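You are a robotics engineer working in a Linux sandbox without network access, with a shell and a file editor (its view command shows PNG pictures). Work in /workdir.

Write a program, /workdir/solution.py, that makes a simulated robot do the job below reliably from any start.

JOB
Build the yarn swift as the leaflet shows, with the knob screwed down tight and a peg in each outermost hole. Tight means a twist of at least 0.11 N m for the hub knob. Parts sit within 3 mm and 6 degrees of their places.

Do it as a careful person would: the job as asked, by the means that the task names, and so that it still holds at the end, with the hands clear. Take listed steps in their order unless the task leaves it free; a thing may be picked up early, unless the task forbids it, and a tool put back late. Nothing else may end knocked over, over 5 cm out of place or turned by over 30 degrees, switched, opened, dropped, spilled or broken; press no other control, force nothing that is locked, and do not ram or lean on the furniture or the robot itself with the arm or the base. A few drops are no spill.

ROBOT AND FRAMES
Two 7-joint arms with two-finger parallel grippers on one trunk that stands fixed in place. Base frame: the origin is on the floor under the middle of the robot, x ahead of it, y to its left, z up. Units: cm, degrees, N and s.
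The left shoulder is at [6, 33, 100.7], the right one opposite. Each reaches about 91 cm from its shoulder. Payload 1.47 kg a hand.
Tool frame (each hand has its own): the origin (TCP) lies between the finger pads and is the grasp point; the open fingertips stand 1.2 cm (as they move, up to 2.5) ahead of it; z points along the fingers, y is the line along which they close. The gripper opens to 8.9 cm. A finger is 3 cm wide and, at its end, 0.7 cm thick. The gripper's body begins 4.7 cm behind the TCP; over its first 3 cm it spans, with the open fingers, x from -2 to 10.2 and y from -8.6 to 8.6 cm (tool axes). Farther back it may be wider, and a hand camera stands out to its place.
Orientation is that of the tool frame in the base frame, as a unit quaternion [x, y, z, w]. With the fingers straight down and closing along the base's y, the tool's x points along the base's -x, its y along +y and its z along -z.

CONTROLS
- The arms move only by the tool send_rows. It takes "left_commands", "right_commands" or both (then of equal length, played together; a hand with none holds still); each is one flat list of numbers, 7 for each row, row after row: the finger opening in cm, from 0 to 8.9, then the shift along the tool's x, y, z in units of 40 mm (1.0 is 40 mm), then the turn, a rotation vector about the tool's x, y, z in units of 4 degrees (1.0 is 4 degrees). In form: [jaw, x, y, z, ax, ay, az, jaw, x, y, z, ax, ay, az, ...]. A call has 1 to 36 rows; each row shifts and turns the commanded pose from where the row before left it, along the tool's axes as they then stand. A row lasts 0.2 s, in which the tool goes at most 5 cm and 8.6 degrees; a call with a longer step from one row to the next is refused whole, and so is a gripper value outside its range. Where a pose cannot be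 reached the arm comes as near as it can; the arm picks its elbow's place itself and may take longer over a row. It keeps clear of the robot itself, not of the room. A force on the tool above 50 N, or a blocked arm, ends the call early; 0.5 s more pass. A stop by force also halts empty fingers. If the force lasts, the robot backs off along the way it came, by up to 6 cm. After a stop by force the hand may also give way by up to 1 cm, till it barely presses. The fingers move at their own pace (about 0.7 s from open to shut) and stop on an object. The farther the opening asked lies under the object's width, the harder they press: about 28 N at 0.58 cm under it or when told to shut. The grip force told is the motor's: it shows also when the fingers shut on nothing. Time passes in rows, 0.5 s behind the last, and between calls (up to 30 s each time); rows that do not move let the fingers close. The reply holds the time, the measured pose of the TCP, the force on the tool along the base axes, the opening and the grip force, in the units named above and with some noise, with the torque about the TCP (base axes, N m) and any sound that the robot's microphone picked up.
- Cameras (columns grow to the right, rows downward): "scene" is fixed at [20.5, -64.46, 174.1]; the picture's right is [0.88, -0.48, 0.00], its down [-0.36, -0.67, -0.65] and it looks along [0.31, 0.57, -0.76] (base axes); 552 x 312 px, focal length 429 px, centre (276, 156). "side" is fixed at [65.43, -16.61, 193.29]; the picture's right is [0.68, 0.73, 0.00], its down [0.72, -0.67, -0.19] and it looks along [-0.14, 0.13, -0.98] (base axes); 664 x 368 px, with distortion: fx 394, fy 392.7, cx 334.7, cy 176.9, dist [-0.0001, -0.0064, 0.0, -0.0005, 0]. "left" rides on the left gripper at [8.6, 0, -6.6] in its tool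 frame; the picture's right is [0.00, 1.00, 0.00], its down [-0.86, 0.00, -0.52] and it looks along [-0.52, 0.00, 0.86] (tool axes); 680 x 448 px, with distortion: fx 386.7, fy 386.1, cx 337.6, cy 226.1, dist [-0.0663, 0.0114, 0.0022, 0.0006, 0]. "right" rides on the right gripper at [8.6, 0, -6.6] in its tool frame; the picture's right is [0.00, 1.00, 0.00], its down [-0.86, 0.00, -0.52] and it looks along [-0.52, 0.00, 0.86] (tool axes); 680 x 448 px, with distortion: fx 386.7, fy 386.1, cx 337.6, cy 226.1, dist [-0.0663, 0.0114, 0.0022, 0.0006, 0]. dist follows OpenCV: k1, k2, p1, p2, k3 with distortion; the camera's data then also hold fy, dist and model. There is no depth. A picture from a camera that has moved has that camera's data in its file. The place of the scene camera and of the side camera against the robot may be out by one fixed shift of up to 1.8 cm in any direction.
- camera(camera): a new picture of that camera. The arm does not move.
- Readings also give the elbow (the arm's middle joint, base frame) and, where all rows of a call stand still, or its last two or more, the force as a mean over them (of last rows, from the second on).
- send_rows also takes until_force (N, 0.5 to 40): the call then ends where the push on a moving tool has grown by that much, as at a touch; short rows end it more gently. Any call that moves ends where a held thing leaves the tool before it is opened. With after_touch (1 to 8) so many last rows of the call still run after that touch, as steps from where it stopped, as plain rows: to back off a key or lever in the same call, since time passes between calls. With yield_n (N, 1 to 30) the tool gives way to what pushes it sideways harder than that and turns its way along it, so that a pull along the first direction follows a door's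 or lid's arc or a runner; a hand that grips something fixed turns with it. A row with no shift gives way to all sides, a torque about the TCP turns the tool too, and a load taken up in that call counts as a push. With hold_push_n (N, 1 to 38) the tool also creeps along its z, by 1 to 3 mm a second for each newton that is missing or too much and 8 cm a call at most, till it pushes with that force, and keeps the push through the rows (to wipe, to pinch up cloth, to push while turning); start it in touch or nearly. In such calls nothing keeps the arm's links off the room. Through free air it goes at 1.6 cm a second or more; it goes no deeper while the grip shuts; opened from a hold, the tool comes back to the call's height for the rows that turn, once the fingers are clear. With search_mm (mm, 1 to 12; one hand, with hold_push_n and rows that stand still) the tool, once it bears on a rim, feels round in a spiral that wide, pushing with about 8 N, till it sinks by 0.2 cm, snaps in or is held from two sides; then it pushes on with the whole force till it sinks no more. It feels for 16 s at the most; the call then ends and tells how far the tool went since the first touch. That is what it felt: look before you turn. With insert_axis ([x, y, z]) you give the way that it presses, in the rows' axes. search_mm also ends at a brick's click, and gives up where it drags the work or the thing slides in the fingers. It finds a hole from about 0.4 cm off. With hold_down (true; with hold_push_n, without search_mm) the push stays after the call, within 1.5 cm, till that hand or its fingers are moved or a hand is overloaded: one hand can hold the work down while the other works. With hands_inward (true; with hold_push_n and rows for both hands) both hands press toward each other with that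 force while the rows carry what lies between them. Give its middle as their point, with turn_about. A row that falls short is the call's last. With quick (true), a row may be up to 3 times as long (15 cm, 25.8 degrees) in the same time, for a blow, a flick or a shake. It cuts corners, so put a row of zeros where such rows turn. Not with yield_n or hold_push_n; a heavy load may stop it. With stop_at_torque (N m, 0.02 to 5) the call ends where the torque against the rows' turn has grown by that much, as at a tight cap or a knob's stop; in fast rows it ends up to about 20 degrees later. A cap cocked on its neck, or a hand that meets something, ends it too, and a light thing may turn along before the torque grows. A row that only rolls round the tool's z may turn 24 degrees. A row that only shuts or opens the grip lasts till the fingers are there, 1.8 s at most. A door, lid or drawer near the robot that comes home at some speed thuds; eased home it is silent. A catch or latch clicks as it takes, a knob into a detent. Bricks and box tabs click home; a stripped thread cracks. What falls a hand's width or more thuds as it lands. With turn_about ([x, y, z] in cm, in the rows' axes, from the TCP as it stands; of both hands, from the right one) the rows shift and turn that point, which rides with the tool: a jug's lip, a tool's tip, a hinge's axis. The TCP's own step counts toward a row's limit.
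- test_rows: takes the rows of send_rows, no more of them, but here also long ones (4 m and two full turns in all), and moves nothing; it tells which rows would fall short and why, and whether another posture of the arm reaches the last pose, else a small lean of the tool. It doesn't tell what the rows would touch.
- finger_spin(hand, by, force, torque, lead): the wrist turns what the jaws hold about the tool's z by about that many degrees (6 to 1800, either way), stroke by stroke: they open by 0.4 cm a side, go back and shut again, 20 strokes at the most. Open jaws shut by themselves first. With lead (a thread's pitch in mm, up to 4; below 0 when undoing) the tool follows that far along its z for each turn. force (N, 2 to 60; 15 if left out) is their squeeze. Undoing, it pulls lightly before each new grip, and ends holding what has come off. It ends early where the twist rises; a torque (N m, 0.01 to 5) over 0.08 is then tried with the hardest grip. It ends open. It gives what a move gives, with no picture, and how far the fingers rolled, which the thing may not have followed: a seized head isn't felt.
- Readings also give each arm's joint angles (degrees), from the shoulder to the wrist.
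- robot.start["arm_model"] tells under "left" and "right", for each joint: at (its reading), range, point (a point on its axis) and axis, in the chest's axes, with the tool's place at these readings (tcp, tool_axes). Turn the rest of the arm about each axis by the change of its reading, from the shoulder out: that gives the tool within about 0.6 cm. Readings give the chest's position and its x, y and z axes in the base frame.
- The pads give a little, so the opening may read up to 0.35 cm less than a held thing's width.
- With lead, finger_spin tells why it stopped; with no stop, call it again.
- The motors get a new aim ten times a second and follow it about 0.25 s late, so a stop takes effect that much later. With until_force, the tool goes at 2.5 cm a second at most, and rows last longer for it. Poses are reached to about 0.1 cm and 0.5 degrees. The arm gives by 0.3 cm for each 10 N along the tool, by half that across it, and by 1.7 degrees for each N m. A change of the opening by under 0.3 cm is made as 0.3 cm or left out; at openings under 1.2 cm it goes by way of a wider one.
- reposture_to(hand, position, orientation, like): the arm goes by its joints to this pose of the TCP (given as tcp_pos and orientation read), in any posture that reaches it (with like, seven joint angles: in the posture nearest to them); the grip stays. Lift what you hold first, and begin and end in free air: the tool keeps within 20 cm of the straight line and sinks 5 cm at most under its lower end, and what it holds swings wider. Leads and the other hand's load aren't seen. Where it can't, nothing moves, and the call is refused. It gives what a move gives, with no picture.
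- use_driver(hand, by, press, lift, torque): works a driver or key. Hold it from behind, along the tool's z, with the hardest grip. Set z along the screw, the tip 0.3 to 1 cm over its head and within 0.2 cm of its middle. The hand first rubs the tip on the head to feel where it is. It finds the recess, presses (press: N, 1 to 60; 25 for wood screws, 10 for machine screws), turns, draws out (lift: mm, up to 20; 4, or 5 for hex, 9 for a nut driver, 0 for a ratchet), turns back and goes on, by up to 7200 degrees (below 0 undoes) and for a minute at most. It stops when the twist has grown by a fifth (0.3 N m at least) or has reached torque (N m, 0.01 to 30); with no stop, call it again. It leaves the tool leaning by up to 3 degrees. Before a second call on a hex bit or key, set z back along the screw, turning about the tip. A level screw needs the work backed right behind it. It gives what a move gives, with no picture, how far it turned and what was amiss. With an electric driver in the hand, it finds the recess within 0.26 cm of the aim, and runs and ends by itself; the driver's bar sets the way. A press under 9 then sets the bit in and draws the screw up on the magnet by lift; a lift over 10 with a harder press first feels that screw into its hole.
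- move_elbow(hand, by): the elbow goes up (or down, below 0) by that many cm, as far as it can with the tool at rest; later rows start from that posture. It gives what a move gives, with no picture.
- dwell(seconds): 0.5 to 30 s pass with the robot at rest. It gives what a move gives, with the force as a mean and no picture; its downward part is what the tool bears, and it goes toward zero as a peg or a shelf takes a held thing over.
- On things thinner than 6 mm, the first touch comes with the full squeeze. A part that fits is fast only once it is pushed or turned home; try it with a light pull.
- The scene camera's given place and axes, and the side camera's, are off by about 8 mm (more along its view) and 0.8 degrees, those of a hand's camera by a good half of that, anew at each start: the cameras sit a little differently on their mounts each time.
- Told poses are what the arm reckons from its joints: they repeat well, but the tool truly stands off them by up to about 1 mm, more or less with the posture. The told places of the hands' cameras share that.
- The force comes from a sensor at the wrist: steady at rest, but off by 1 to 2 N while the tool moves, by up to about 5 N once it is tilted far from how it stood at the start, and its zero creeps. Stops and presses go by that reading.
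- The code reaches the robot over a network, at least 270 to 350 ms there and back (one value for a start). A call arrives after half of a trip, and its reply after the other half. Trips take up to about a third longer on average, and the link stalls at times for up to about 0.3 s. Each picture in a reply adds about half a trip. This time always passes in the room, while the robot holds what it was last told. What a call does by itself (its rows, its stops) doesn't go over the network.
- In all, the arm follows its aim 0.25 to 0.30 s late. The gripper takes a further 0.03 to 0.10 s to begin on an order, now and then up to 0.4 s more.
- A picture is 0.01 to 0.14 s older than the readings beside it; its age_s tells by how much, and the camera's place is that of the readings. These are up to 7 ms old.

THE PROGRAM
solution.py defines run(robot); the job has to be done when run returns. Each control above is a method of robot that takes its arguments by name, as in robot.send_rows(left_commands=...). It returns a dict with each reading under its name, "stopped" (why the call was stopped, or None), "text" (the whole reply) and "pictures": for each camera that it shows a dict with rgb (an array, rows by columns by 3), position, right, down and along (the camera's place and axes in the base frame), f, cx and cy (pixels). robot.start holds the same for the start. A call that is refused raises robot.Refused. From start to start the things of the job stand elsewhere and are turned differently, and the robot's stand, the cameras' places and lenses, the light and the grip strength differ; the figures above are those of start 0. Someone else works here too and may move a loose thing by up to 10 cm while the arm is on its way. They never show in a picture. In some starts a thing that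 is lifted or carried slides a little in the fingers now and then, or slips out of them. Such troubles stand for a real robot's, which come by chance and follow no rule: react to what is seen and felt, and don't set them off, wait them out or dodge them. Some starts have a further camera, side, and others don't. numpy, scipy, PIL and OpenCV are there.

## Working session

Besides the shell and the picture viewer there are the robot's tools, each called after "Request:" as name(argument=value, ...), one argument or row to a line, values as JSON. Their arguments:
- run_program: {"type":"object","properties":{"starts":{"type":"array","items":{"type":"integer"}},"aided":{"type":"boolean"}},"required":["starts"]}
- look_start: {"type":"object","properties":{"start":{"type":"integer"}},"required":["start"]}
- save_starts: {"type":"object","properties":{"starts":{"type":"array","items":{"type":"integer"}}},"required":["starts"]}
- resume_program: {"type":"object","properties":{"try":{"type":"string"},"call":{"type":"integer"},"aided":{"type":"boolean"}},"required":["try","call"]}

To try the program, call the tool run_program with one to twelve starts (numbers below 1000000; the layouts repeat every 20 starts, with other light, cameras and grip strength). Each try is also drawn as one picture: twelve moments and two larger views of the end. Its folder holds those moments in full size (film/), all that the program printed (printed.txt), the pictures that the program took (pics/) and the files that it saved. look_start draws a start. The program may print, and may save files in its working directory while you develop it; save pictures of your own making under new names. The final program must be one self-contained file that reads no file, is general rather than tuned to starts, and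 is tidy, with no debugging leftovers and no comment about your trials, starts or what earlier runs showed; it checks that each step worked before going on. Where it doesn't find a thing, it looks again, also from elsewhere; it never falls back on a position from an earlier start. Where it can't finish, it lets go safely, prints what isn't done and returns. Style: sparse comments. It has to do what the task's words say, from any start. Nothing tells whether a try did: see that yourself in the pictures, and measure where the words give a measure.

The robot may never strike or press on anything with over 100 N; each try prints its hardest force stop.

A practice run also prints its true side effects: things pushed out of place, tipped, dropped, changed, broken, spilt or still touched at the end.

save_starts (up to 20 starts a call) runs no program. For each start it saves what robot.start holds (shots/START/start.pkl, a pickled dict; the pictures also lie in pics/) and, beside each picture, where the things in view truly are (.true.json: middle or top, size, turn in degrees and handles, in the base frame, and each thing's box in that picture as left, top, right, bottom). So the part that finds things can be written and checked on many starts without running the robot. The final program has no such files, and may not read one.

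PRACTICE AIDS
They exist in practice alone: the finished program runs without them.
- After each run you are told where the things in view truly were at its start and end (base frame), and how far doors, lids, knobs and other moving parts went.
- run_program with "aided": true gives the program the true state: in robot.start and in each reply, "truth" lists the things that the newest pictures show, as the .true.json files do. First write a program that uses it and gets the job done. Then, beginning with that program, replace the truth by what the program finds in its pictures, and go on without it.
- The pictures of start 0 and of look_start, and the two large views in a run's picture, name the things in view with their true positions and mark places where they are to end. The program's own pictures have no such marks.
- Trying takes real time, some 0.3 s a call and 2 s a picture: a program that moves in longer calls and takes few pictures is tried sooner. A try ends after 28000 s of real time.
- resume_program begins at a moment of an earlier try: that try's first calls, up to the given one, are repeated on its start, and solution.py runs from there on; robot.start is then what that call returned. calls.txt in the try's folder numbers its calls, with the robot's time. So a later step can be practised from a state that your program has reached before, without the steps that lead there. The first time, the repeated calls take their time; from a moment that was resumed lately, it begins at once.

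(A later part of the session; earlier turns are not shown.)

```bash
cd /workdir && cat dev/see.py
```

```text
"""Builds the yarn swift: spacer, washer, crossed arms and knob on the post, then the four pegs.

Poses are 4 x 4 matrices in the base frame (cm, degrees). A part's own frame has its origin
in the middle of its underside and z up. A heading is the direction of a frame's x axis.
"""
from collections import namedtuple
from functools import partial
from itertools import product

import cv2
import numpy as np
from scipy import ndimage
from scipy.spatial.transform import Rotation

inv, norm = np.linalg.inv, np.linalg.norm


class Trouble(Exception):
    """A step did not work and has to be tried again."""


# Geometry

def pose(at=(0, 0, 0), turn=(0, 0, 0)):
    T = np.eye(4)
    T[:3, :3] = turn if np.ndim(turn) == 2 else Rotation.from_rotvec(turn, degrees=True).as_matrix()
    T[:3, 3] = at
    return T


def upright(x, y, z, heading=0):
    return pose((x, y, z), (0, 0, heading))


def raised(T, by):
    return pose((0, 0, by)) @ T


def apply(T, points):
    return np.asarray(points, float) @ T[:3, :3].T + T[:3, 3]


def rotvec(T):
    return Rotation.from_matrix(T[:3, :3]).as_rotvec(degrees=True)


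def bearing(v):
    return np.degrees(np.arctan2(v[1], v[0]))


def heading_of(T):
    return bearing(T[:, 0])


def tilt_of(T):
    return np.degrees(np.arccos(np.clip(T[2, 2], -1, 1)))


def stands(T):
    return tilt_of(T) < 35


def apart(a, b):
    return norm(a[:2, 3] - b[:2, 3])


def wrap(angle):
    return (angle + 180) % 360 - 180


def ring(angles):
    a = np.radians(angles)
    return np.stack([np.cos(a), np.sin(a), 0 * a], -1)


def solve(residual, sigma, weight=1.0, scales=(1e6,) * 3, start=0):
    """Robust Gauss-Newton fit of corrections that are expected to lie within sigma of zero."""
    prior = np.array(sigma, float) ** -2
    x = np.zeros(len(prior)) + start
    for scale in scales:
        e = residual(x)
        J = np.stack([residual(x + 1e-3 * k) - e for k in np.eye(len(x))]) * 1e3
        w = weight / (1 + (e / scale) ** 2) ** 2
        x -= np.linalg.solve(J * w @ J.T + np.diag(prior), J * w @ e + prior * x)
    return x, residual(x)


# The parts

class Part:
    """A turned shape given by (height, radius) pairs, or a bar of half length `half`.

    holes are (x, height, radius); grip is the fingertips' height over the underside.
    """

    def __init__(self, name, colour, profile, width, grip, half=0, holes=()):
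        self.name, self.colour, self.width, self.grip, self.half, self.holes = name, colour, width, grip, half, holes
        h, r = np.array(profile, float).T
        self.height, self.radius = h[-1], r.max()
        self.h = np.union1d(h, np.arange(h[0], h[-1], 0.12))
        self.r = np.interp(self.h, h, r)
        self.middle = np.array([0, 0, self.h.mean()])
        if half:
            self.cloud = np.array([(x, y, h[-1]) for x in np.linspace(-half, half, 35) for y in (-r[0], 0, r[0])])
        else:
            self.cloud = np.vstack([b * ring(np.arange(0, 360, 15)) + (0, 0, a) for a, b in profile])

    def gap(self, camera, rays, shaded=False):
        """Angle by which each ray passes outside the shape; camera is given in the part's frame.

        Where the sides may be lost in shade, the rim of the top counts as an outline too.
        """
        eye, d = camera[:3, 3], rays @ camera[:3, :3].T
        t = (self.h - eye[2]) / (d[:, 2:] + 1e-9)
        x, y = eye[0] + t * d[:, :1], eye[1] + t * d[:, 1:2]
        off = np.maximum(abs(x) - self.half, abs(y) - self.r) if self.half else np.hypot(x, y) - self.r
        angles = np.where(t > 0, off / abs(t), 1)
        whole, top = angles.min(axis=1), angles[:, -1]
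        return np.where(shaded & (abs(top) < abs(whole)), top, whole)


BAR = [(0, 1.4), (1.8, 1.4)]
PEG_HOLES = [(x, 1.8, 0.5) for x in (-15.5, -12, -8.5, 8.5, 12, 15.5)]
FOOT = Part('foot', 'brown', [(0.4, 6.43), (1.6, 6.43), (1.9, 6.25), (2.6, 2.2)], 0.8, 3.4)
SPACER = Part('spacer', 'brown', [(0, 2.17), (2.2, 2.17)], 4.35, 0.5, holes=[(0, 2.2, 0.43)])
WASHER = Part('washer', 'white', [(0, 2.1), (0.4, 2.1)], 4.2, -0.3)
LOWER = Part('arm with the notch up', 'pale', BAR, 2.8, 0.35, 17, [(0, 0.9, 0.43)] + PEG_HOLES)
UPPER = Part('arm with the notch down', 'pale', BAR, 2.8, 0.35, 17, [(0, 1.8, 0.43)] + PEG_HOLES)
SPOKE = Part('arm on the hub', 'pale', BAR, 2.8, 0.35, 17, PEG_HOLES)
KNOB = Part('knob', 'teal', [(0.05, 1.47), (1.95, 1.47), (2.18, 1.28), (2.5, 0.6)], 3.0, 0.65)
PEG = Part('peg', 'pink', [(1.55, 0.96), (3.65, 1), (4.6, 0.76), (8.1, 0.76), (8.77, 1.07), (9.32, 0.88), (9.5, 0.77)],
           2.1, 7.4)


# Seeing

CAMERA = pose((8.6, 0, -6.6), np.array([[0, -0.85568, -0.5175], [1, 0, 0], [0, -0.5175, 0.85568]]))
CELL = 0.2
GRID = np.stack(np.meshgrid(np.arange(10, 90, CELL), np.arange(-65, 80, CELL), indexing='ij'), -1)
Fit = namedtuple('Fit', 'pose score support holes')


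def camera_of(picture):
    axes = np.array([picture[k] for k in ('right', 'down', 'along')]).T
    return pose(picture['position'], Rotation.from_matrix(axes).as_matrix())


def sample(image, pixels):
    at = np.moveaxis(pixels[..., ::-1], -1, 0)
    if image.ndim == 3:
        return np.stack([sample(image[..., k], pixels) for k in range(3)], -1)
    return ndimage.map_coordinates(image.astype(np.float32, copy=False), at, order=1, mode='nearest')


class View:
    """A hand camera's picture, with its colours taken relative to the green mat's."""

    def __init__(self, picture, lens_place, mount):
        self.told = camera_of(picture)
        self.tool, self.camera = self.told @ inv(lens_place), self.told @ mount
        self.f = picture['f']
        self.lens = np.array([[self.f, 0, picture['cx']], [0, picture.get('fy', self.f), picture['cy']], [0, 0, 1]])
        self.dist = np.array(picture.get('dist', [0] * 5), float)
        rgb = picture['rgb'].astype(np.float32) + 1
        self.size = np.array(rgb.shape[1::-1])
        smooth = cv2.GaussianBlur(rgb, (0, 0), 1)
        r, g, b = cv2.split(smooth)
        green = (g > 1.3 * r) & (g > 0.85 * b) & (g > 40)
        mat = np.median(rgb[green], axis=0) if green.sum() > 2000 else np.float32([64, 106, 89])
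        self.image = rgb / mat
        r, light, b = cv2.split(np.log(smooth / mat))
        red, blue = r - light, b - light
        self.masks = {
            'mat': (abs(red) < 0.25) & (abs(blue) < 0.1),
            'brown': (red > 0.42) & (blue < 0.06) & (light < 0.25),
            'wood': (red > 0.5) & (blue < -0.03),
            'pale': (red > 0.45) & (blue < 0.05) & (light > 0.1),
            'white': (red > 0.15) & (red - blue < 0.66) & (light > 0.3),
            'pink': (red > 0.75) & (blue > 0.27),
            'teal': (red < 0.15) & (blue - 0.25 * red > 0.09)}

    def project(self, points):
        """Pixels of base-frame points; those far outside the picture come out at -1."""
        local = apply(inv(self.camera), points)
        seen = norm(local[..., :2], axis=-1) < 1.6 * local[..., 2]
        x, y = np.moveaxis(local[..., :2] / np.where(seen, local[..., 2], 1e9)[..., None], -1, 0)
        k1, k2, p1, p2, k3 = self.dist
        rr = x * x + y * y
        k = 1 + rr * (k1 + rr * (k2 + rr * k3))
        bent = np.stack([x * k + 2 * p1 * x * y + p2 * (rr + 2 * x * x), y * k + 2 * p2 * x * y + p1 * (rr + 2 * y * y)], -1)
        return np.where(seen[..., None], bent * self.lens.diagonal()[:2] + self.lens[:2, 2], -1)

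    def inside(self, pixels, margin=0):
        return ((pixels >= margin) & (pixels <= self.size - 1 - margin)).all(axis=-1)

    def rays(self, pixels):
        if not len(pixels):
            return np.zeros((0, 3))
        flat = cv2.undistortPoints(np.array(pixels, float).reshape(-1, 1, 2), self.lens, self.dist)[:, 0]
        return np.c_[flat, np.ones(len(flat))]

    def on_plane(self, pixels, z):
        d = self.rays(pixels) @ self.camera[:3, :3].T
        return self.camera[:3, 3] + d * ((z - self.camera[2, 3]) / np.minimum(d[:, 2:], -1e-3))

    def shows(self, colour, points):
        pixels = self.project(points)
        return sample(self.masks[colour], pixels) * self.inside(pixels)

    def misses(self, part, T, rays):
        return part.gap(inv(T) @ self.camera, rays, part.colour in ('pale', 'white')) * self.f

    def ignore(self, part, T):
        """Takes a known thing out of its colour's mask."""
        mask = self.masks[part.colour]
        pixels = np.argwhere(mask)
        mask[tuple(pixels[part.gap(inv(T) @ self.camera, self.rays(pixels[:, ::-1])) < 0.02].T)] = False

    def outline(self, part, T, gate):
        """Rays through the colour edges, found to a fraction of a pixel, that lie near the part's outline."""
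        mask = ~self.masks['mat'] if part.colour == 'brown' else self.masks[part.colour]
        mask = ndimage.binary_opening(mask, np.ones((2, 2)))
        p = np.argwhere(mask & ~ndimage.binary_erosion(mask))[:, ::-1].astype(float)
        p = p[self.inside(p, 5)]
        p = p[abs(self.misses(part, T, self.rays(p))) < gate]
        soft = cv2.GaussianBlur(mask.astype(np.float32), (0, 0), 2)
        out = -np.stack([sample(g, p) for g in np.gradient(soft)[::-1]], -1)
        out /= norm(out, axis=1, keepdims=True) + 1e-9
        for _ in range(3):
            line = sample(self.image, p[:, None] + out[:, None] * np.linspace(-4, 4, 17)[:, None])
            outer = line[:, -3:].mean(axis=1)
            step = line[:, :3].mean(axis=1) - outer
            share = np.einsum('ijk,ik->ij', line[:, 3:-3] - outer[:, None], step) / ((step ** 2).sum(1)[:, None] + 1e-6)
            shift = (share.clip(-0.2, 1.2).mean(axis=1) - 0.5) * 5.5
            p = p + out * shift[:, None]
        good = (sample(mask, p - 3 * out) > 0.5) & (sample(mask, p + 3 * out) < 0.5)
        return self.rays(p[good & (abs(shift) < 0.3) & (norm(step, axis=1) > 0.15)])

    def hole(self, T, hole, search):
        """Pixel of the middle of a hole whose rim shows within `search` cm of its expected place, or None."""
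        x, h, radius = hole
        middle = np.array([x, 0, h], float)
        at = apply(T, middle)
        if not self.inside(self.project(apply(T, middle + radius * ring(np.arange(0, 360, 90)))), 3).all():
            return None
        rim, fine = ring(np.arange(0, 360, 15)), 1.6 * norm(at - self.camera[:3, 3]) / self.f
        grid = np.stack(np.meshgrid(*[np.linspace(-1, 1, 11)] * 2, [0]), -1).reshape(-1, 1, 3)
        for span in (search, search / 4, search / 20):
            d = max(fine, span / 5)
            inner, outer = (sample(self.image[..., 0], self.project(apply(T, middle + span * grid + r * rim)))
                            for r in (radius - d, radius + d))
            drop = (outer - inner) / np.median(outer, axis=1, keepdims=True)
            best = np.tanh(2 * np.maximum(drop, -0.5 * drop)).mean(axis=1).argmax()
            middle = middle + span * grid[best, 0]
        return self.project(apply(T, middle)) if np.percentile(drop[best], 30) > 0.12 else None

    def fit(self, part, T, sigma, gate=0.8):
        """Refines a part's pose; sigma is its doubt along and about its own axes."""
        guess, x = T, np.zeros(6)
        scale = self.f / max(4, norm(apply(T, (0, 0, part.height / 2)) - self.camera[:3, 3]))
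        for gate, rough in ((gate, True), (0.2, False)):
            rays = self.outline(part, T, gate * scale + 2)
            count, rays = len(rays), rays[::len(rays) // 250 + 1]
            found = [(hole, self.hole(T, hole, max(gate, 0.3))) for hole in part.holes]
            found = [(hole, pixel) for hole, pixel in found if pixel is not None]
            spots = np.array([(hole[0], 0, hole[1]) for hole, _ in found]).reshape(-1, 3)
            pixels = np.array([pixel for _, pixel in found]).reshape(-1, 2)

            def residual(x):
                T = guess @ pose(x[:3], x[3:])
                return np.r_[self.misses(part, T, rays), (self.project(apply(T, spots)) - pixels).ravel()]

            trust = 0.3 if rough and len(found) > 1 else 40
            weight = np.r_[np.full(len(rays), min(0.3, trust / (len(rays) + 1))), np.full(pixels.size, 5.0)]
            x, e = solve(residual, sigma, weight, np.geomspace(gate * scale + 2, 1.2, 7), x)
            T = guess @ pose(x[:3], x[3:])
        close = 1 / (1 + (e / 1.5) ** 2) ** 2
        score = close[:len(rays)].sum() * count / max(1, len(rays))
        holes = [hole for (hole, _), miss in zip(found, norm(e[len(rays):].reshape(-1, 2), axis=1)) if miss < 2]
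        local = apply(inv(self.camera) @ T, part.cloud)
        hull = cv2.convexHull(np.float32(local[:, :2] / np.maximum(local[:, 2:], 1) * self.f))
        return Fit(T, score + 30 * len(holes), score / (0.9 * cv2.arcLength(hull, True) + 1), holes)

    def fit_loose(self, part, T, gate, lean=0.1):
        if part.half:
            return self.fit(part, T, (1, 1, 1.5, 0.1, 3, 3), gate)
        return self.fit(part, T, (1, 1, 0.6, lean, lean, 0.1) if stands(T) else (0.6, 1.5, 1.5, 15, 4, 0.1), gate)

    def fit_any_way(self, part, xy, floor):
        """The best fit of a turned part that stands or lies with its middle near xy."""
        standing = self.fit_loose(part, upright(*xy, floor), 1.2)
        on_side = pose(turn=(0, -90, 0)) @ pose(-part.middle)
        lying = [self.fit_loose(part, upright(*xy, floor + part.radius, a) @ on_side, 1.2) for a in range(0, 360, 30)]
        best = max(lying, key=lambda fit: fit.score)
        return best if best.score > 1.15 * standing.score else standing

    def fills(self, part, T):
        return self.shows(part.colour, apply(T, part.cloud * (0.7, 0.7, 1))).mean() > 0.7

    def plan(self, colour, z):
        """Where the colour shows on the level z, over the cells of GRID."""
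        return self.shows(colour, np.dstack([GRID, np.full(GRID.shape[:2], z)])).astype(np.float32)

    def spots(self, colour, z, inner, outer, weights, least):
        """Places on the level z where a disc of one radius stands out from the ring round it."""
        n = int(outer / CELL) + 1
        r = CELL * np.hypot(*np.mgrid[-n:n + 1, -n:n + 1])
        zones = r <= inner, (r > inner + 0.25) & (r <= outer)
        match = cv2.filter2D(self.plan(colour, z), -1, sum(w * zone / zone.sum() for w, zone in zip(weights, zones)))
        match = cv2.GaussianBlur(match, (0, 0), 0.7)
        peaks = (match > least) & (match == ndimage.maximum_filter(match, n + 2))
        return GRID[peaks][np.argsort(-match[peaks])]

    def find(self, part, floor, allowed):
        """Fits of the upright parts of this kind that stand on the level floor, or a little over it."""
        if part.half:
            return self.find_arms(part, floor, allowed)
        top = part.h[part.r > 0.99 * part.radius].max()
        seeds = self.spots(part.colour, floor + top, part.radius - 0.1, part.radius + 0.9, (1, -0.7), 0.45)
        fits = [self.fit_loose(part, upright(x, y, floor), 0.8) for x, y in seeds[allowed(seeds)][:10]]
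        return [fit for fit in fits
                if (fit.support > 0.5 or fit.score > 100) and abs(fit.pose[2, 3] - floor) < 2.5 and self.fills(part, fit.pose)]

    def find_fallen(self, part, floor, allowed):
        size = max(part.radius, np.ptp(part.h) / 2)
        seeds = self.spots(part.colour, floor + part.radius, size, size + 1, (1, -0.3), 0.12)
        fits = [self.fit_any_way(part, xy, floor) for xy in seeds[allowed(seeds)][:3]]
        return [fit for fit in fits if fit.support > 0.45 and self.fills(part, fit.pose)]

    def find_arms(self, part, floor, allowed):
        """Arms are found by their rows of holes. One end lies on the floor; the other may be propped up."""
        pits = self.spots('pale', floor + part.height, 0.35, 1.25, (-1, 1), 0.65)
        pits, fits = pits[allowed(pits)], []
        for i, j in np.argwhere(abs(norm(pits[:, None] - pits, axis=2) - 7) < 0.5):
            end = upright(*pits[i], floor, bearing(pits[j] - pits[i]))
            expected = apply(end, [(x + 15.5, 0, 0) for x, _, _ in part.holes])[:, :2]
            if (norm(expected[:, None] - pits, axis=2).min(axis=1) < 1.2).sum() < 3:
                continue
            fit = self.fit_loose(part, end @ pose((15.5, 0, 0)), 1.1)
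            if fit.support < 0.5 or tilt_of(fit.pose) > 3 or abs(fit.pose[2, 3] - floor) > 1:
                ramps = [self.propped(end, slope) for slope in (7, 14, 21)]
                fit = max([fit] + [self.fit_loose(part, T, 1.1) for T in ramps], key=lambda fit: fit.score)
            if len(fit.holes) >= 4 and self.is_kind(part, fit.pose):
                fits.append(fit)
        return fits

    def propped(self, end, slope):
        """The pose of an arm that rises at this slope and looks as if it lay flat from its outer hole at `end`."""
        hole, inner = apply(end, [(0, 0, 1.8), (7, 0, 1.8)])
        inner += (self.camera[:3, 3] - inner) * 7 * np.sin(np.radians(slope)) / (self.camera[2, 3] - inner[2])
        return upright(*hole, bearing(inner - hole)) @ pose(turn=(0, -slope, 0)) @ pose((15.5, 0, -1.8))

    def is_kind(self, arm, T):
        """The two arms differ in the height of their middle hole's rim."""
        pixel = self.hole(T, (0, 1.35, 0.43), 0.8)
        if pixel is None:
            return False
        low, high = norm(self.project(apply(T, [(0, 0, 0.9), (0, 0, 1.8)])) - pixel, axis=1)
        return (high - low if arm is LOWER else low - high) > 1.2

    def spoke(self, hub, z, near, span):
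        """Heading of an arm that lies on the hub with its top at the level z."""
        headings = near + np.arange(-span, span, 0.5)
        along = ring(headings[:, None] + np.array([0, 180]))[:, :, None]
        across = np.cross((0, 0, 1), along)
        line = np.r_[hub[:2, 3], z] + along * np.arange(5, 16.6, 0.5)[:, None]
        match = sum(w * self.shows('pale', line + across * y) for y, w in ((-1.9, -0.6), (-0.9, 1), (0.9, 1), (1.9, -0.6)))
        return headings[ndimage.gaussian_filter1d(match.sum(axis=(1, 2)), 3).argmax()]
```

```bash
cd /workdir && cat dev/mk.py; cat dev/sum.sh dev/lg.sh dev/ed.py; ls dev runs | head -100
```

```text
"""mk.py [final] [resume=runs/X/state_i.pkl] [until=n] [extra=file] [save=0]"""
import sys,pickle,zlib,base64
a=dict(x.split('=') if '=' in x else (x,1) for x in sys.argv[1:])
s=open('/workdir/dev/see.py').read()+open('/workdir/dev/act.py').read()
if 'final' not in a:
    r='None'
    if 'resume' in a:
        b=open(a['resume'],'rb').read(); print('resume at call',pickle.loads(b)[1]); r='__import__("zlib").decompress(__import__("base64").b64decode(%r))'%base64.b64encode(zlib.compress(b))
    s+='\nRESUME = %s\nSTEP1 = %s\nSAVE = %s\n'%(r,a.get('until',99),a.get('save',1))+open('/workdir/dev/shim.py').read()
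    if 'extra' in a: s+=open(a['extra']).read()
open('/workdir/solution.py','w').write(s); compile(s,'s','exec')
#!/bin/bash
# sum.sh run: troubles, floor touches, changes of held parts
for d in /workdir/runs/$1*; do echo "== $(basename $d) floor $(grep 'touched floor' $d/log.txt | sed -E 's/.* ([0-9.]+) *\] hd.*/\1/' | tr '\n' ' ')"; 
python3 - $d/log.txt <<'PY'
import sys,re
ref=None;step='';n=''
for l in open(sys.argv[1]):
    if l.startswith('==='): step=l.split()[2]; ref=None
    elif l.startswith('#') or l.startswith('  #'): n=l.split()[0]
    elif l.startswith('!!!'): print('  step',step,n,l.strip()[4:170]); ref=None
    elif 'HELD' in l:
        v=[float(x) for x in re.search(r'\[(.*)\]',l).group(1).split()]; t=float(l.split()[-1]); t=min(t,180-t)
        if ref and (max(abs(a-b) for a,b in zip(v,ref))>.33 or t>2.5): print('  step',step,n,'SLIDE',l.strip()[5:],'from',ref)
        elif t>2.5: print('  step',step,n,'TILT',l.strip()[5:])
        ref=v
PY
done
#!/bin/bash
# lg.sh run step [step_end] [pattern]: compact log of steps
f=$(ls -d /workdir/runs/$1* | head -1)/log.txt
awk -v a="$2" -v b="${3:-$2}" '/^=== step/{on=($3>=a && $3<=b)} on' $f | grep -E "${4:-.}" | sed -E 's/ +/ /g; s/\[ /[/g; s/send_r //; s/-0\.( |\])/0\1/g; s/ 0\. / 0 /g' | cut -c1-${W:-190}
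"""edit helpers: with Ed('act') as e: e.rep(a,b); e.body(name,new)"""
import re
class Ed:
    def __init__(s,n): s.f='/workdir/dev/%s.py'%n; s.s=open(s.f).read()
    def __enter__(s): return s
    def __exit__(s,t,*a):
        if t is None: open(s.f,'w').write(s.s)
    def rep(s,a,b):
        assert s.s.count(a)==1,(s.s.count(a),a); s.s=s.s.replace(a,b)
    def span(s,name):
        m=list(re.finditer(r'    def %s\(self.*?(?=\n    (def |# [A-Z][^.\n]*\n\n|@)|\n\n\n|\Z)'%name,s.s,re.S)); assert len(m)==1,(name,len(m)); return m[0]
    def body(s,name,new):
        m=s.span(name); tail='\n' if m.group(0).endswith('\n') else ''
        s.s=s.s[:m.start()]+new.strip('\n')+tail+s.s[m.end():]
    def drop(s,name):
        m=s.span(name); s.s=s.s[:m.start()]+s.s[m.end()+1:]
    def before(s,name,new):
        m=s.span(name); s.s=s.s[:m.start()]+new.strip('\n')+'\n\n'+s.s[m.start():]
dev:
act.py
base.py
ed.py
fp.py
lg.sh
mk.py
off.py
prog.py
see.py
sheet.py
shim.py
sum.sh
v1.py
vis0.py
vs.py

runs:
002_start2
003_start2
004_start2
005_start2
006_start2
007_start2
008_start2
009_start2
010_start2
011_start0
011_start1
011_start10
011_start11
011_start14
011_start3
011_start4
011_start5
011_start6
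011_start7
011_start8
011_start9
012_start2
013_start2
014_start2
015_start2
016_start0
016_start1
016_start3
016_start4
016_start5
016_start6
017_start7
017_start8
017_start9
018_start10
018_start11
018_start12
018_start13
018_start14
018_start15
018_start16
018_start17
018_start18
019_start10
019_start17
019_start19
020_start19
021_start1
021_start11
021_start6
022_start6
023_start6
024_start6
025_start11
026_start13
026_start2
026_start4
027_start13
028_start20
028_start21
028_start22
028_start23
028_start24
028_start25
028_start26
028_start27
028_start28
028_start29
028_start30
028_start31
029_start24
029_start32
029_start33
029_start34
029_start35
029_start36
029_start37
029_start38
029_start39
```

```bash
cd /workdir && cat dev/shim.py; dev/sum.sh 029
```

```text
# ---- development shim ----
import pickle, time, traceback, os
np.set_printoptions(precision=2, suppress=True, linewidth=200)
LOG = open('log.txt', 'w')
def log(*a): print(*a, file=LOG, flush=True)
class Spy:
    def __init__(s, r): s.r = r; s.start = r.start; s.Refused = r.Refused; s.n = CALL0; s.truth = {}; s.clock = 0
    def __getattr__(s, k):
        f = getattr(s.r, k)
        def g(**kw):
            out = f(**kw); s.n += 1; s.clock = out.get('clock', s.clock)
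            if k == 'camera': s.seen = out.get('truth'); s.pic = out['pictures'][kw['camera']]
            elif k != 'test_rows':
                h = kw.get('hand') or ('left' if 'left_commands' in kw else 'right')
                n = len(kw.get(h + '_commands', [])) // 7
                if out['stopped'] and 'FORCE' not in out['stopped'] and not any(w in out['stopped'] for w in ('force on the tool changed', 'it sank', 'twist at')): log('!!! ODD STOP', out['stopped'][:200])
                if out.get('sound') or out.get('sounds') or 'thud' in out['text'] or 'crack' in out['text']: log('!!! SOUND', [l[:100] for l in out['text'].splitlines() if 'sound' in l or 'thud' in l or 'crack' in l])
                log(f'  #{s.n} {s.clock:.0f}s {k[:6]} {h[0]} n={n}', out[h + '_tcp_pos'], 'F', out[h + '_force'], 'open', out[h + '_opening'], 'j', [round(a) for a in out[h + '_joint angles']], {a: out[a] for a in ('fingers rolled', 'strokes') if a in out} or '', 'STOP ' + out['stopped'].replace('the force on the tool changed by as much as was asked','FORCE')[:150 if 'search_mm' in kw or k[0] == 'f' else 45] if out['stopped'] else '')
            return out
        return g
def fmt(T): return f'{T[:3,3]} hd {heading_of(T):.1f} tilt {min(tilt_of(T),180-tilt_of(T)):.1f}'
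TRUE = {'foot': 'foot', 'spacer': 'spacer', 'washer': 'washer', 'knob': 'knob', 'peg': 'peg'}
def truth(part, T):
    c = [t for t in SPY.seen or [] if TRUE.get(part.name, 'swift arm') in t['name']]
    if not c: return ''
    t = min(c, key=lambda t: norm(np.array(t['centre'][:2]) - T[:2, 3]))
    return f"true {t['centre'][:2]} z {t['foot_top_z'][0]} yaw {t['yaw']} tilt {t['tilt']}"
_look = Hand.look
def look(self):
    v = _look(self); v.n = SPY.n
    fr = traceback.extract_stack()[-2]
    log(f'#{SPY.n} look {self.side[0]} in {fr.name}', fmt(v.tool))
    if self.part and SPY.seen:
        c = [t for t in SPY.seen if TRUE.get(self.part.name, 'swift arm') in t['name']]
        if c:
            t = min(c, key=lambda t: norm(t['centre'] - v.tool[:3, 3])); log('    HELD', self.part.name[-6:], apply(inv(v.tool), t['centre']), 'tilt', t['tilt'])
    if SAVE:
        pic = dict(SPY.pic); pic['rgb'] = cv2.imencode('.png', pic['rgb'])[1]
        pickle.dump(dict(pic=pic, mount=self.mount, lens_place=self.lens_place, truth=SPY.seen, where=fr.name, side=self.side, part=self.part and self.part.name, held=self.held, opening=self.read('opening'), hub=JOB.hub, floor=JOB.floor, cross=JOB.cross), open(f'v_{SPY.n:04d}.pkl', 'wb'))
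    return v
Hand.look = look
_fit = View.fit
def fit(self, part, T, sigma, gate=0.8):
    f = _fit(self, part, T, sigma, gate); st = [x.name for x in traceback.extract_stack()[-6:-1]]; who = st[-2] if st[-1] == 'fit_loose' else st[-1]
    if who not in ('find', 'find_arms', 'calibrate', 'fit_any_way', '<listcomp>'):
        D = inv(T) @ f.pose
        log(f'    {who} {part.name[-6:]} {fmt(f.pose)} d {D[:3,3]} {rotvec(D)} sc {f.score:.0f} su {f.support:.2f} h {len(f.holes)}', truth(part, f.pose))
    return f
View.fit = fit
_any = View.fit_any_way
def fit_any_way(self, part, xy, floor):
    f = _any(self, part, xy, floor); log(f'    any_way {part.name} seed {xy} {fmt(f.pose)} axis {f.pose[:3,2]} sc {f.score:.0f} su {f.support:.2f}', truth(part, f.pose)); return f
View.fit_any_way = fit_any_way
_solve = solve
def solve(residual, sigma, *a, **k):
    x, e = _solve(residual, sigma, *a, **k)
    if residual.__name__ == 'scatter': log('    calib', x, 'std %.3f' % e.std())
    return x, e
_survey = Job.survey
def survey(self, *a, **k):
    _survey(self, *a, **k); log('board', fmt(self.board))
    for p, L in self.loose.items(): log('   ', p.name, [fmt(T) for T in L])
Job.survey = survey
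_touch = Job.touch_foot
def touch_foot(self, *a):
    T = _touch(self, *a); log('    touched floor', fmt(T)); return T
Job.touch_foot = touch_foot
def dump(job):
    names = lambda p: p and p.name
    d = {k: v for k, v in vars(job).items() if k not in ('robot', 'hands', 'loose', 'built')}
    d['loose'] = {p.name: L for p, L in job.loose.items()}; d['built'] = [p.name for p in job.built]
    d['hands'] = [{k: (names(v) if k == 'part' else v) for k, v in vars(h).items() if k not in ('robot', 'state')} for h in job.hands]
    return d
_attempt = Job.attempt
STEP = -1
def attempt(self, name, step, done):
    global STEP
    STEP += 1
    if STEP < STEP0: return True
    if STEP >= STEP1: return False
    log(f'=== step {STEP} {name} at call {SPY.n}')
    pickle.dump((STEP, SPY.n, dump(self)), open(f'state_{STEP}.pkl', 'wb'))
    return _attempt(self, name, step, done)
Job.attempt = attempt
_overview = Job.overview
def overview(self):
    v = _overview(self); log('    overview hub', fmt(self.hub), 'cross %.1f' % self.cross, self.pegged); return v
Job.overview = overview
_swing = Job.swing
def swing(self, turn):
    log('    SWING', turn); _swing(self, turn)
Job.swing = swing
_feel = Job.feel_top
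def feel_top(self, *a):
    z = _feel(self, *a); log('    felt top %.2f' % z); return z
Job.feel_top = feel_top
_print = print
def print(*a, **k):
    _print(*a, **k)
    if 'file' not in k: _print('!!!', *a, file=LOG, flush=True)
STEP0 = CALL0 = VERBOSE = 0
def run(robot):
    global SPY, JOB, STEP0, CALL0
    if RESUME: STEP0, CALL0, d = pickle.loads(RESUME)
    SPY = Spy(robot)
    if RESUME:
        SPY.start = {**SPY.r.dwell(seconds=0.5), 'pictures': {h: dict(position=[0, 0, 0], right=[1, 0, 0], down=[0, 1, 0], along=[0, 0, 1]) for h in ('left', 'right')}, 'chest position': [0, 0, 100.7], 'arm_model': {'left': {'point': [[6, 33, 0]]}, 'right': {'point': [[6, -33, 0]]}}}; SPY.n += 1
    JOB = job = Job(SPY)
    if RESUME:
        P = {p.name: p for p in job.loose}
        for h, v in zip(job.hands, d.pop('hands')): h.lens_place = CAMERA; vars(h).update(v); h.part = P.get(h.part)
        job.loose = {P[k]: v for k, v in d.pop('loose').items()}; job.built = {P[k] for k in d.pop('built')}
        vars(job).update(d); job.tight = job.tight or STEP0 > 5
    t = time.time()
    try: job.build()
    except Exception: log('!!!', traceback.format_exc()[-600:]); print(traceback.format_exc().splitlines()[-1])
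    print('calls', SPY.n, 'clock %.0f' % SPY.clock, 'real %.0f' % (time.time() - t))
# forced drops: DROPS = [(part name, share of the first long carry)], each used once
DROPS = []
_send = Hand.send
def send(self, rows, **stops):
    st = [x.name for x in traceback.extract_stack()[-6:-1]]
    if self.part and DROPS and DROPS[0][0] in self.part.name and 'travel' in st and ('fit_peg' == st[-3] or 'put_on_post' == st[-3]):
        i = int(len(rows) * DROPS.pop(0)[1]); log('    FORCED DROP at row', i, 'of', len(rows))
        _send(self, rows[:i] + [[6.5] + r[1:] for r in rows[i:i + 3]], **stops)
        _send(self, [[6.5] + [0] * 6] * 3); _send(self, [[0] * 7])
        return True
    return _send(self, rows, **stops)
Hand.send = send
== 029_start24 floor 75.32 75.33 75.34 
  step 4 #141 ODD STOP stopped in row 4 (left hand): the held thing left the tool; the commanded pose is now the measured one
  step 4 #142 Trying to put on the arm with the notch down: the arm with the notch down slipped out of the fingers
  step 9 #321 The yarn swift is built.
  step 9 #321 calls 321 clock 859 real 1394
== 029_start32 floor 75.41 75.36 75.38 
  step 1 #76 Trying to put on the spacer: the fingers did not close on the spacer
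  step 1 #115 SLIDE spacer [-0.13 -0.06  1.88] tilt 5 from [-0.09, -0.06, 1.84]
  step 1 #115 Trying to put on the spacer: the spacer slid in the fingers
  step 9 #355 The yarn swift is built.
  step 9 #355 calls 355 clock 908 real 1552
== 029_start33 floor 75.29 75.26 
  step 9 #273 The yarn swift is built.
  step 9 #273 calls 273 clock 715 real 1276
== 029_start34 floor 75.29 75.35 75.34 
  step 0 #22 Trying to stand the foot: the foot is not where it was
  step 7 #234 SLIDE peg [-0.13  0.4   5.17] tilt 5 from [-0.08, 0.03, 5.3]
  step 8 #257 SLIDE peg [-0.09  0.5   5.11] tilt 4 from [-0.11, 0.13, 5.15]
  step 9 #300 The yarn swift is built.
  step 9 #300 calls 300 clock 774 real 1317
== 029_start35 floor 75.28 75.31 75.25 
  step 9 #285 The yarn swift is built.
  step 9 #285 calls 285 clock 728 real 1225
== 029_start36 floor 75.27 75.31 75.28 
  step 3 #148 ODD STOP stopped in row 6 (left hand): the held thing left the tool; the commanded pose is now the measured one
  step 3 #149 Trying to put on the arm with the notch up: the arm with the notch up slipped out of the fingers
  step 3 #194 SLIDE tch up [ 3.26 -0.05  0.98] tilt 11 from [3.42, 0.04, 1.27]
  step 3 #196 SLIDE tch up [ 3.31 -0.05  0.96] tilt 8 from [3.26, -0.05, 0.98]
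  step 3 #196 Trying to put on the arm with the notch up: the arm with the notch up is not seen in the fingers
  step 3 #223 ODD STOP stopped in row 5 (left hand): the held thing left the tool; the commanded pose is now the measured one
  step 3 #224 Trying to put on the arm with the notch up: the arm with the notch up slipped out of the fingers
  step 9 #404 Trying to put in peg 4: the right hand fell short of its pose (out of reach)
  step 9 #454 Trying to put in peg 4: the peg has not been found
  step 9 #501 Trying to put in peg 4: the peg has not been found
  step 9 #547 Trying to put in peg 4: the peg has not been found
  step 9 #594 Trying to put in peg 4: the peg has not been found
  step 9 #640 Trying to put in peg 4: the peg has not been found
  step 9 #687 Trying to put in peg 4: the peg has not been found
  step 9 #690 Not done: put in peg 4
  step 9 #690 calls 690 clock 1710 real 2505
== 029_start37 floor 75.33 75.32 75.25 
  step 3 #116 TILT tch up [ 3.72 -0.09  2.25] tilt 3
  step 8 #233 SLIDE peg [-0.27 -0.44  5.11] tilt 4 from [-0.08, 0.22, 5.15]
  step 9 #279 The yarn swift is built.
  step 9 #279 calls 279 clock 729 real 1239
== 029_start38 floor 75.28 75.36 75.34 
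  step 3 #117 Trying to put on the arm with the notch up: the fingers did not close on the arm with the notch up
  step 7 #241 SLIDE peg [ 0.09 -0.06  5.28] tilt 1 from [-0.06, 0.28, 5.21]
  step 8 #265 SLIDE peg [ 0.03 -0.23  5.12] tilt 4 from [0.07, 0.02, 5.18]
  step 9 #292 Trying to put in peg 4: the right hand fell short of its pose (out of reach)
  step 9 #336 The yarn swift is built.
  step 9 #336 calls 336 clock 972 real 1635
== 029_start39 floor 75.32 75.3 75.33 
  step 6 #192 SLIDE peg [-0.05  0.13  5.09] tilt 3 from [-0.02, 0.03, 5.16]
  step 9 #290 The yarn swift is built.
  step 9 #290 calls 290 clock 762 real 1387
```

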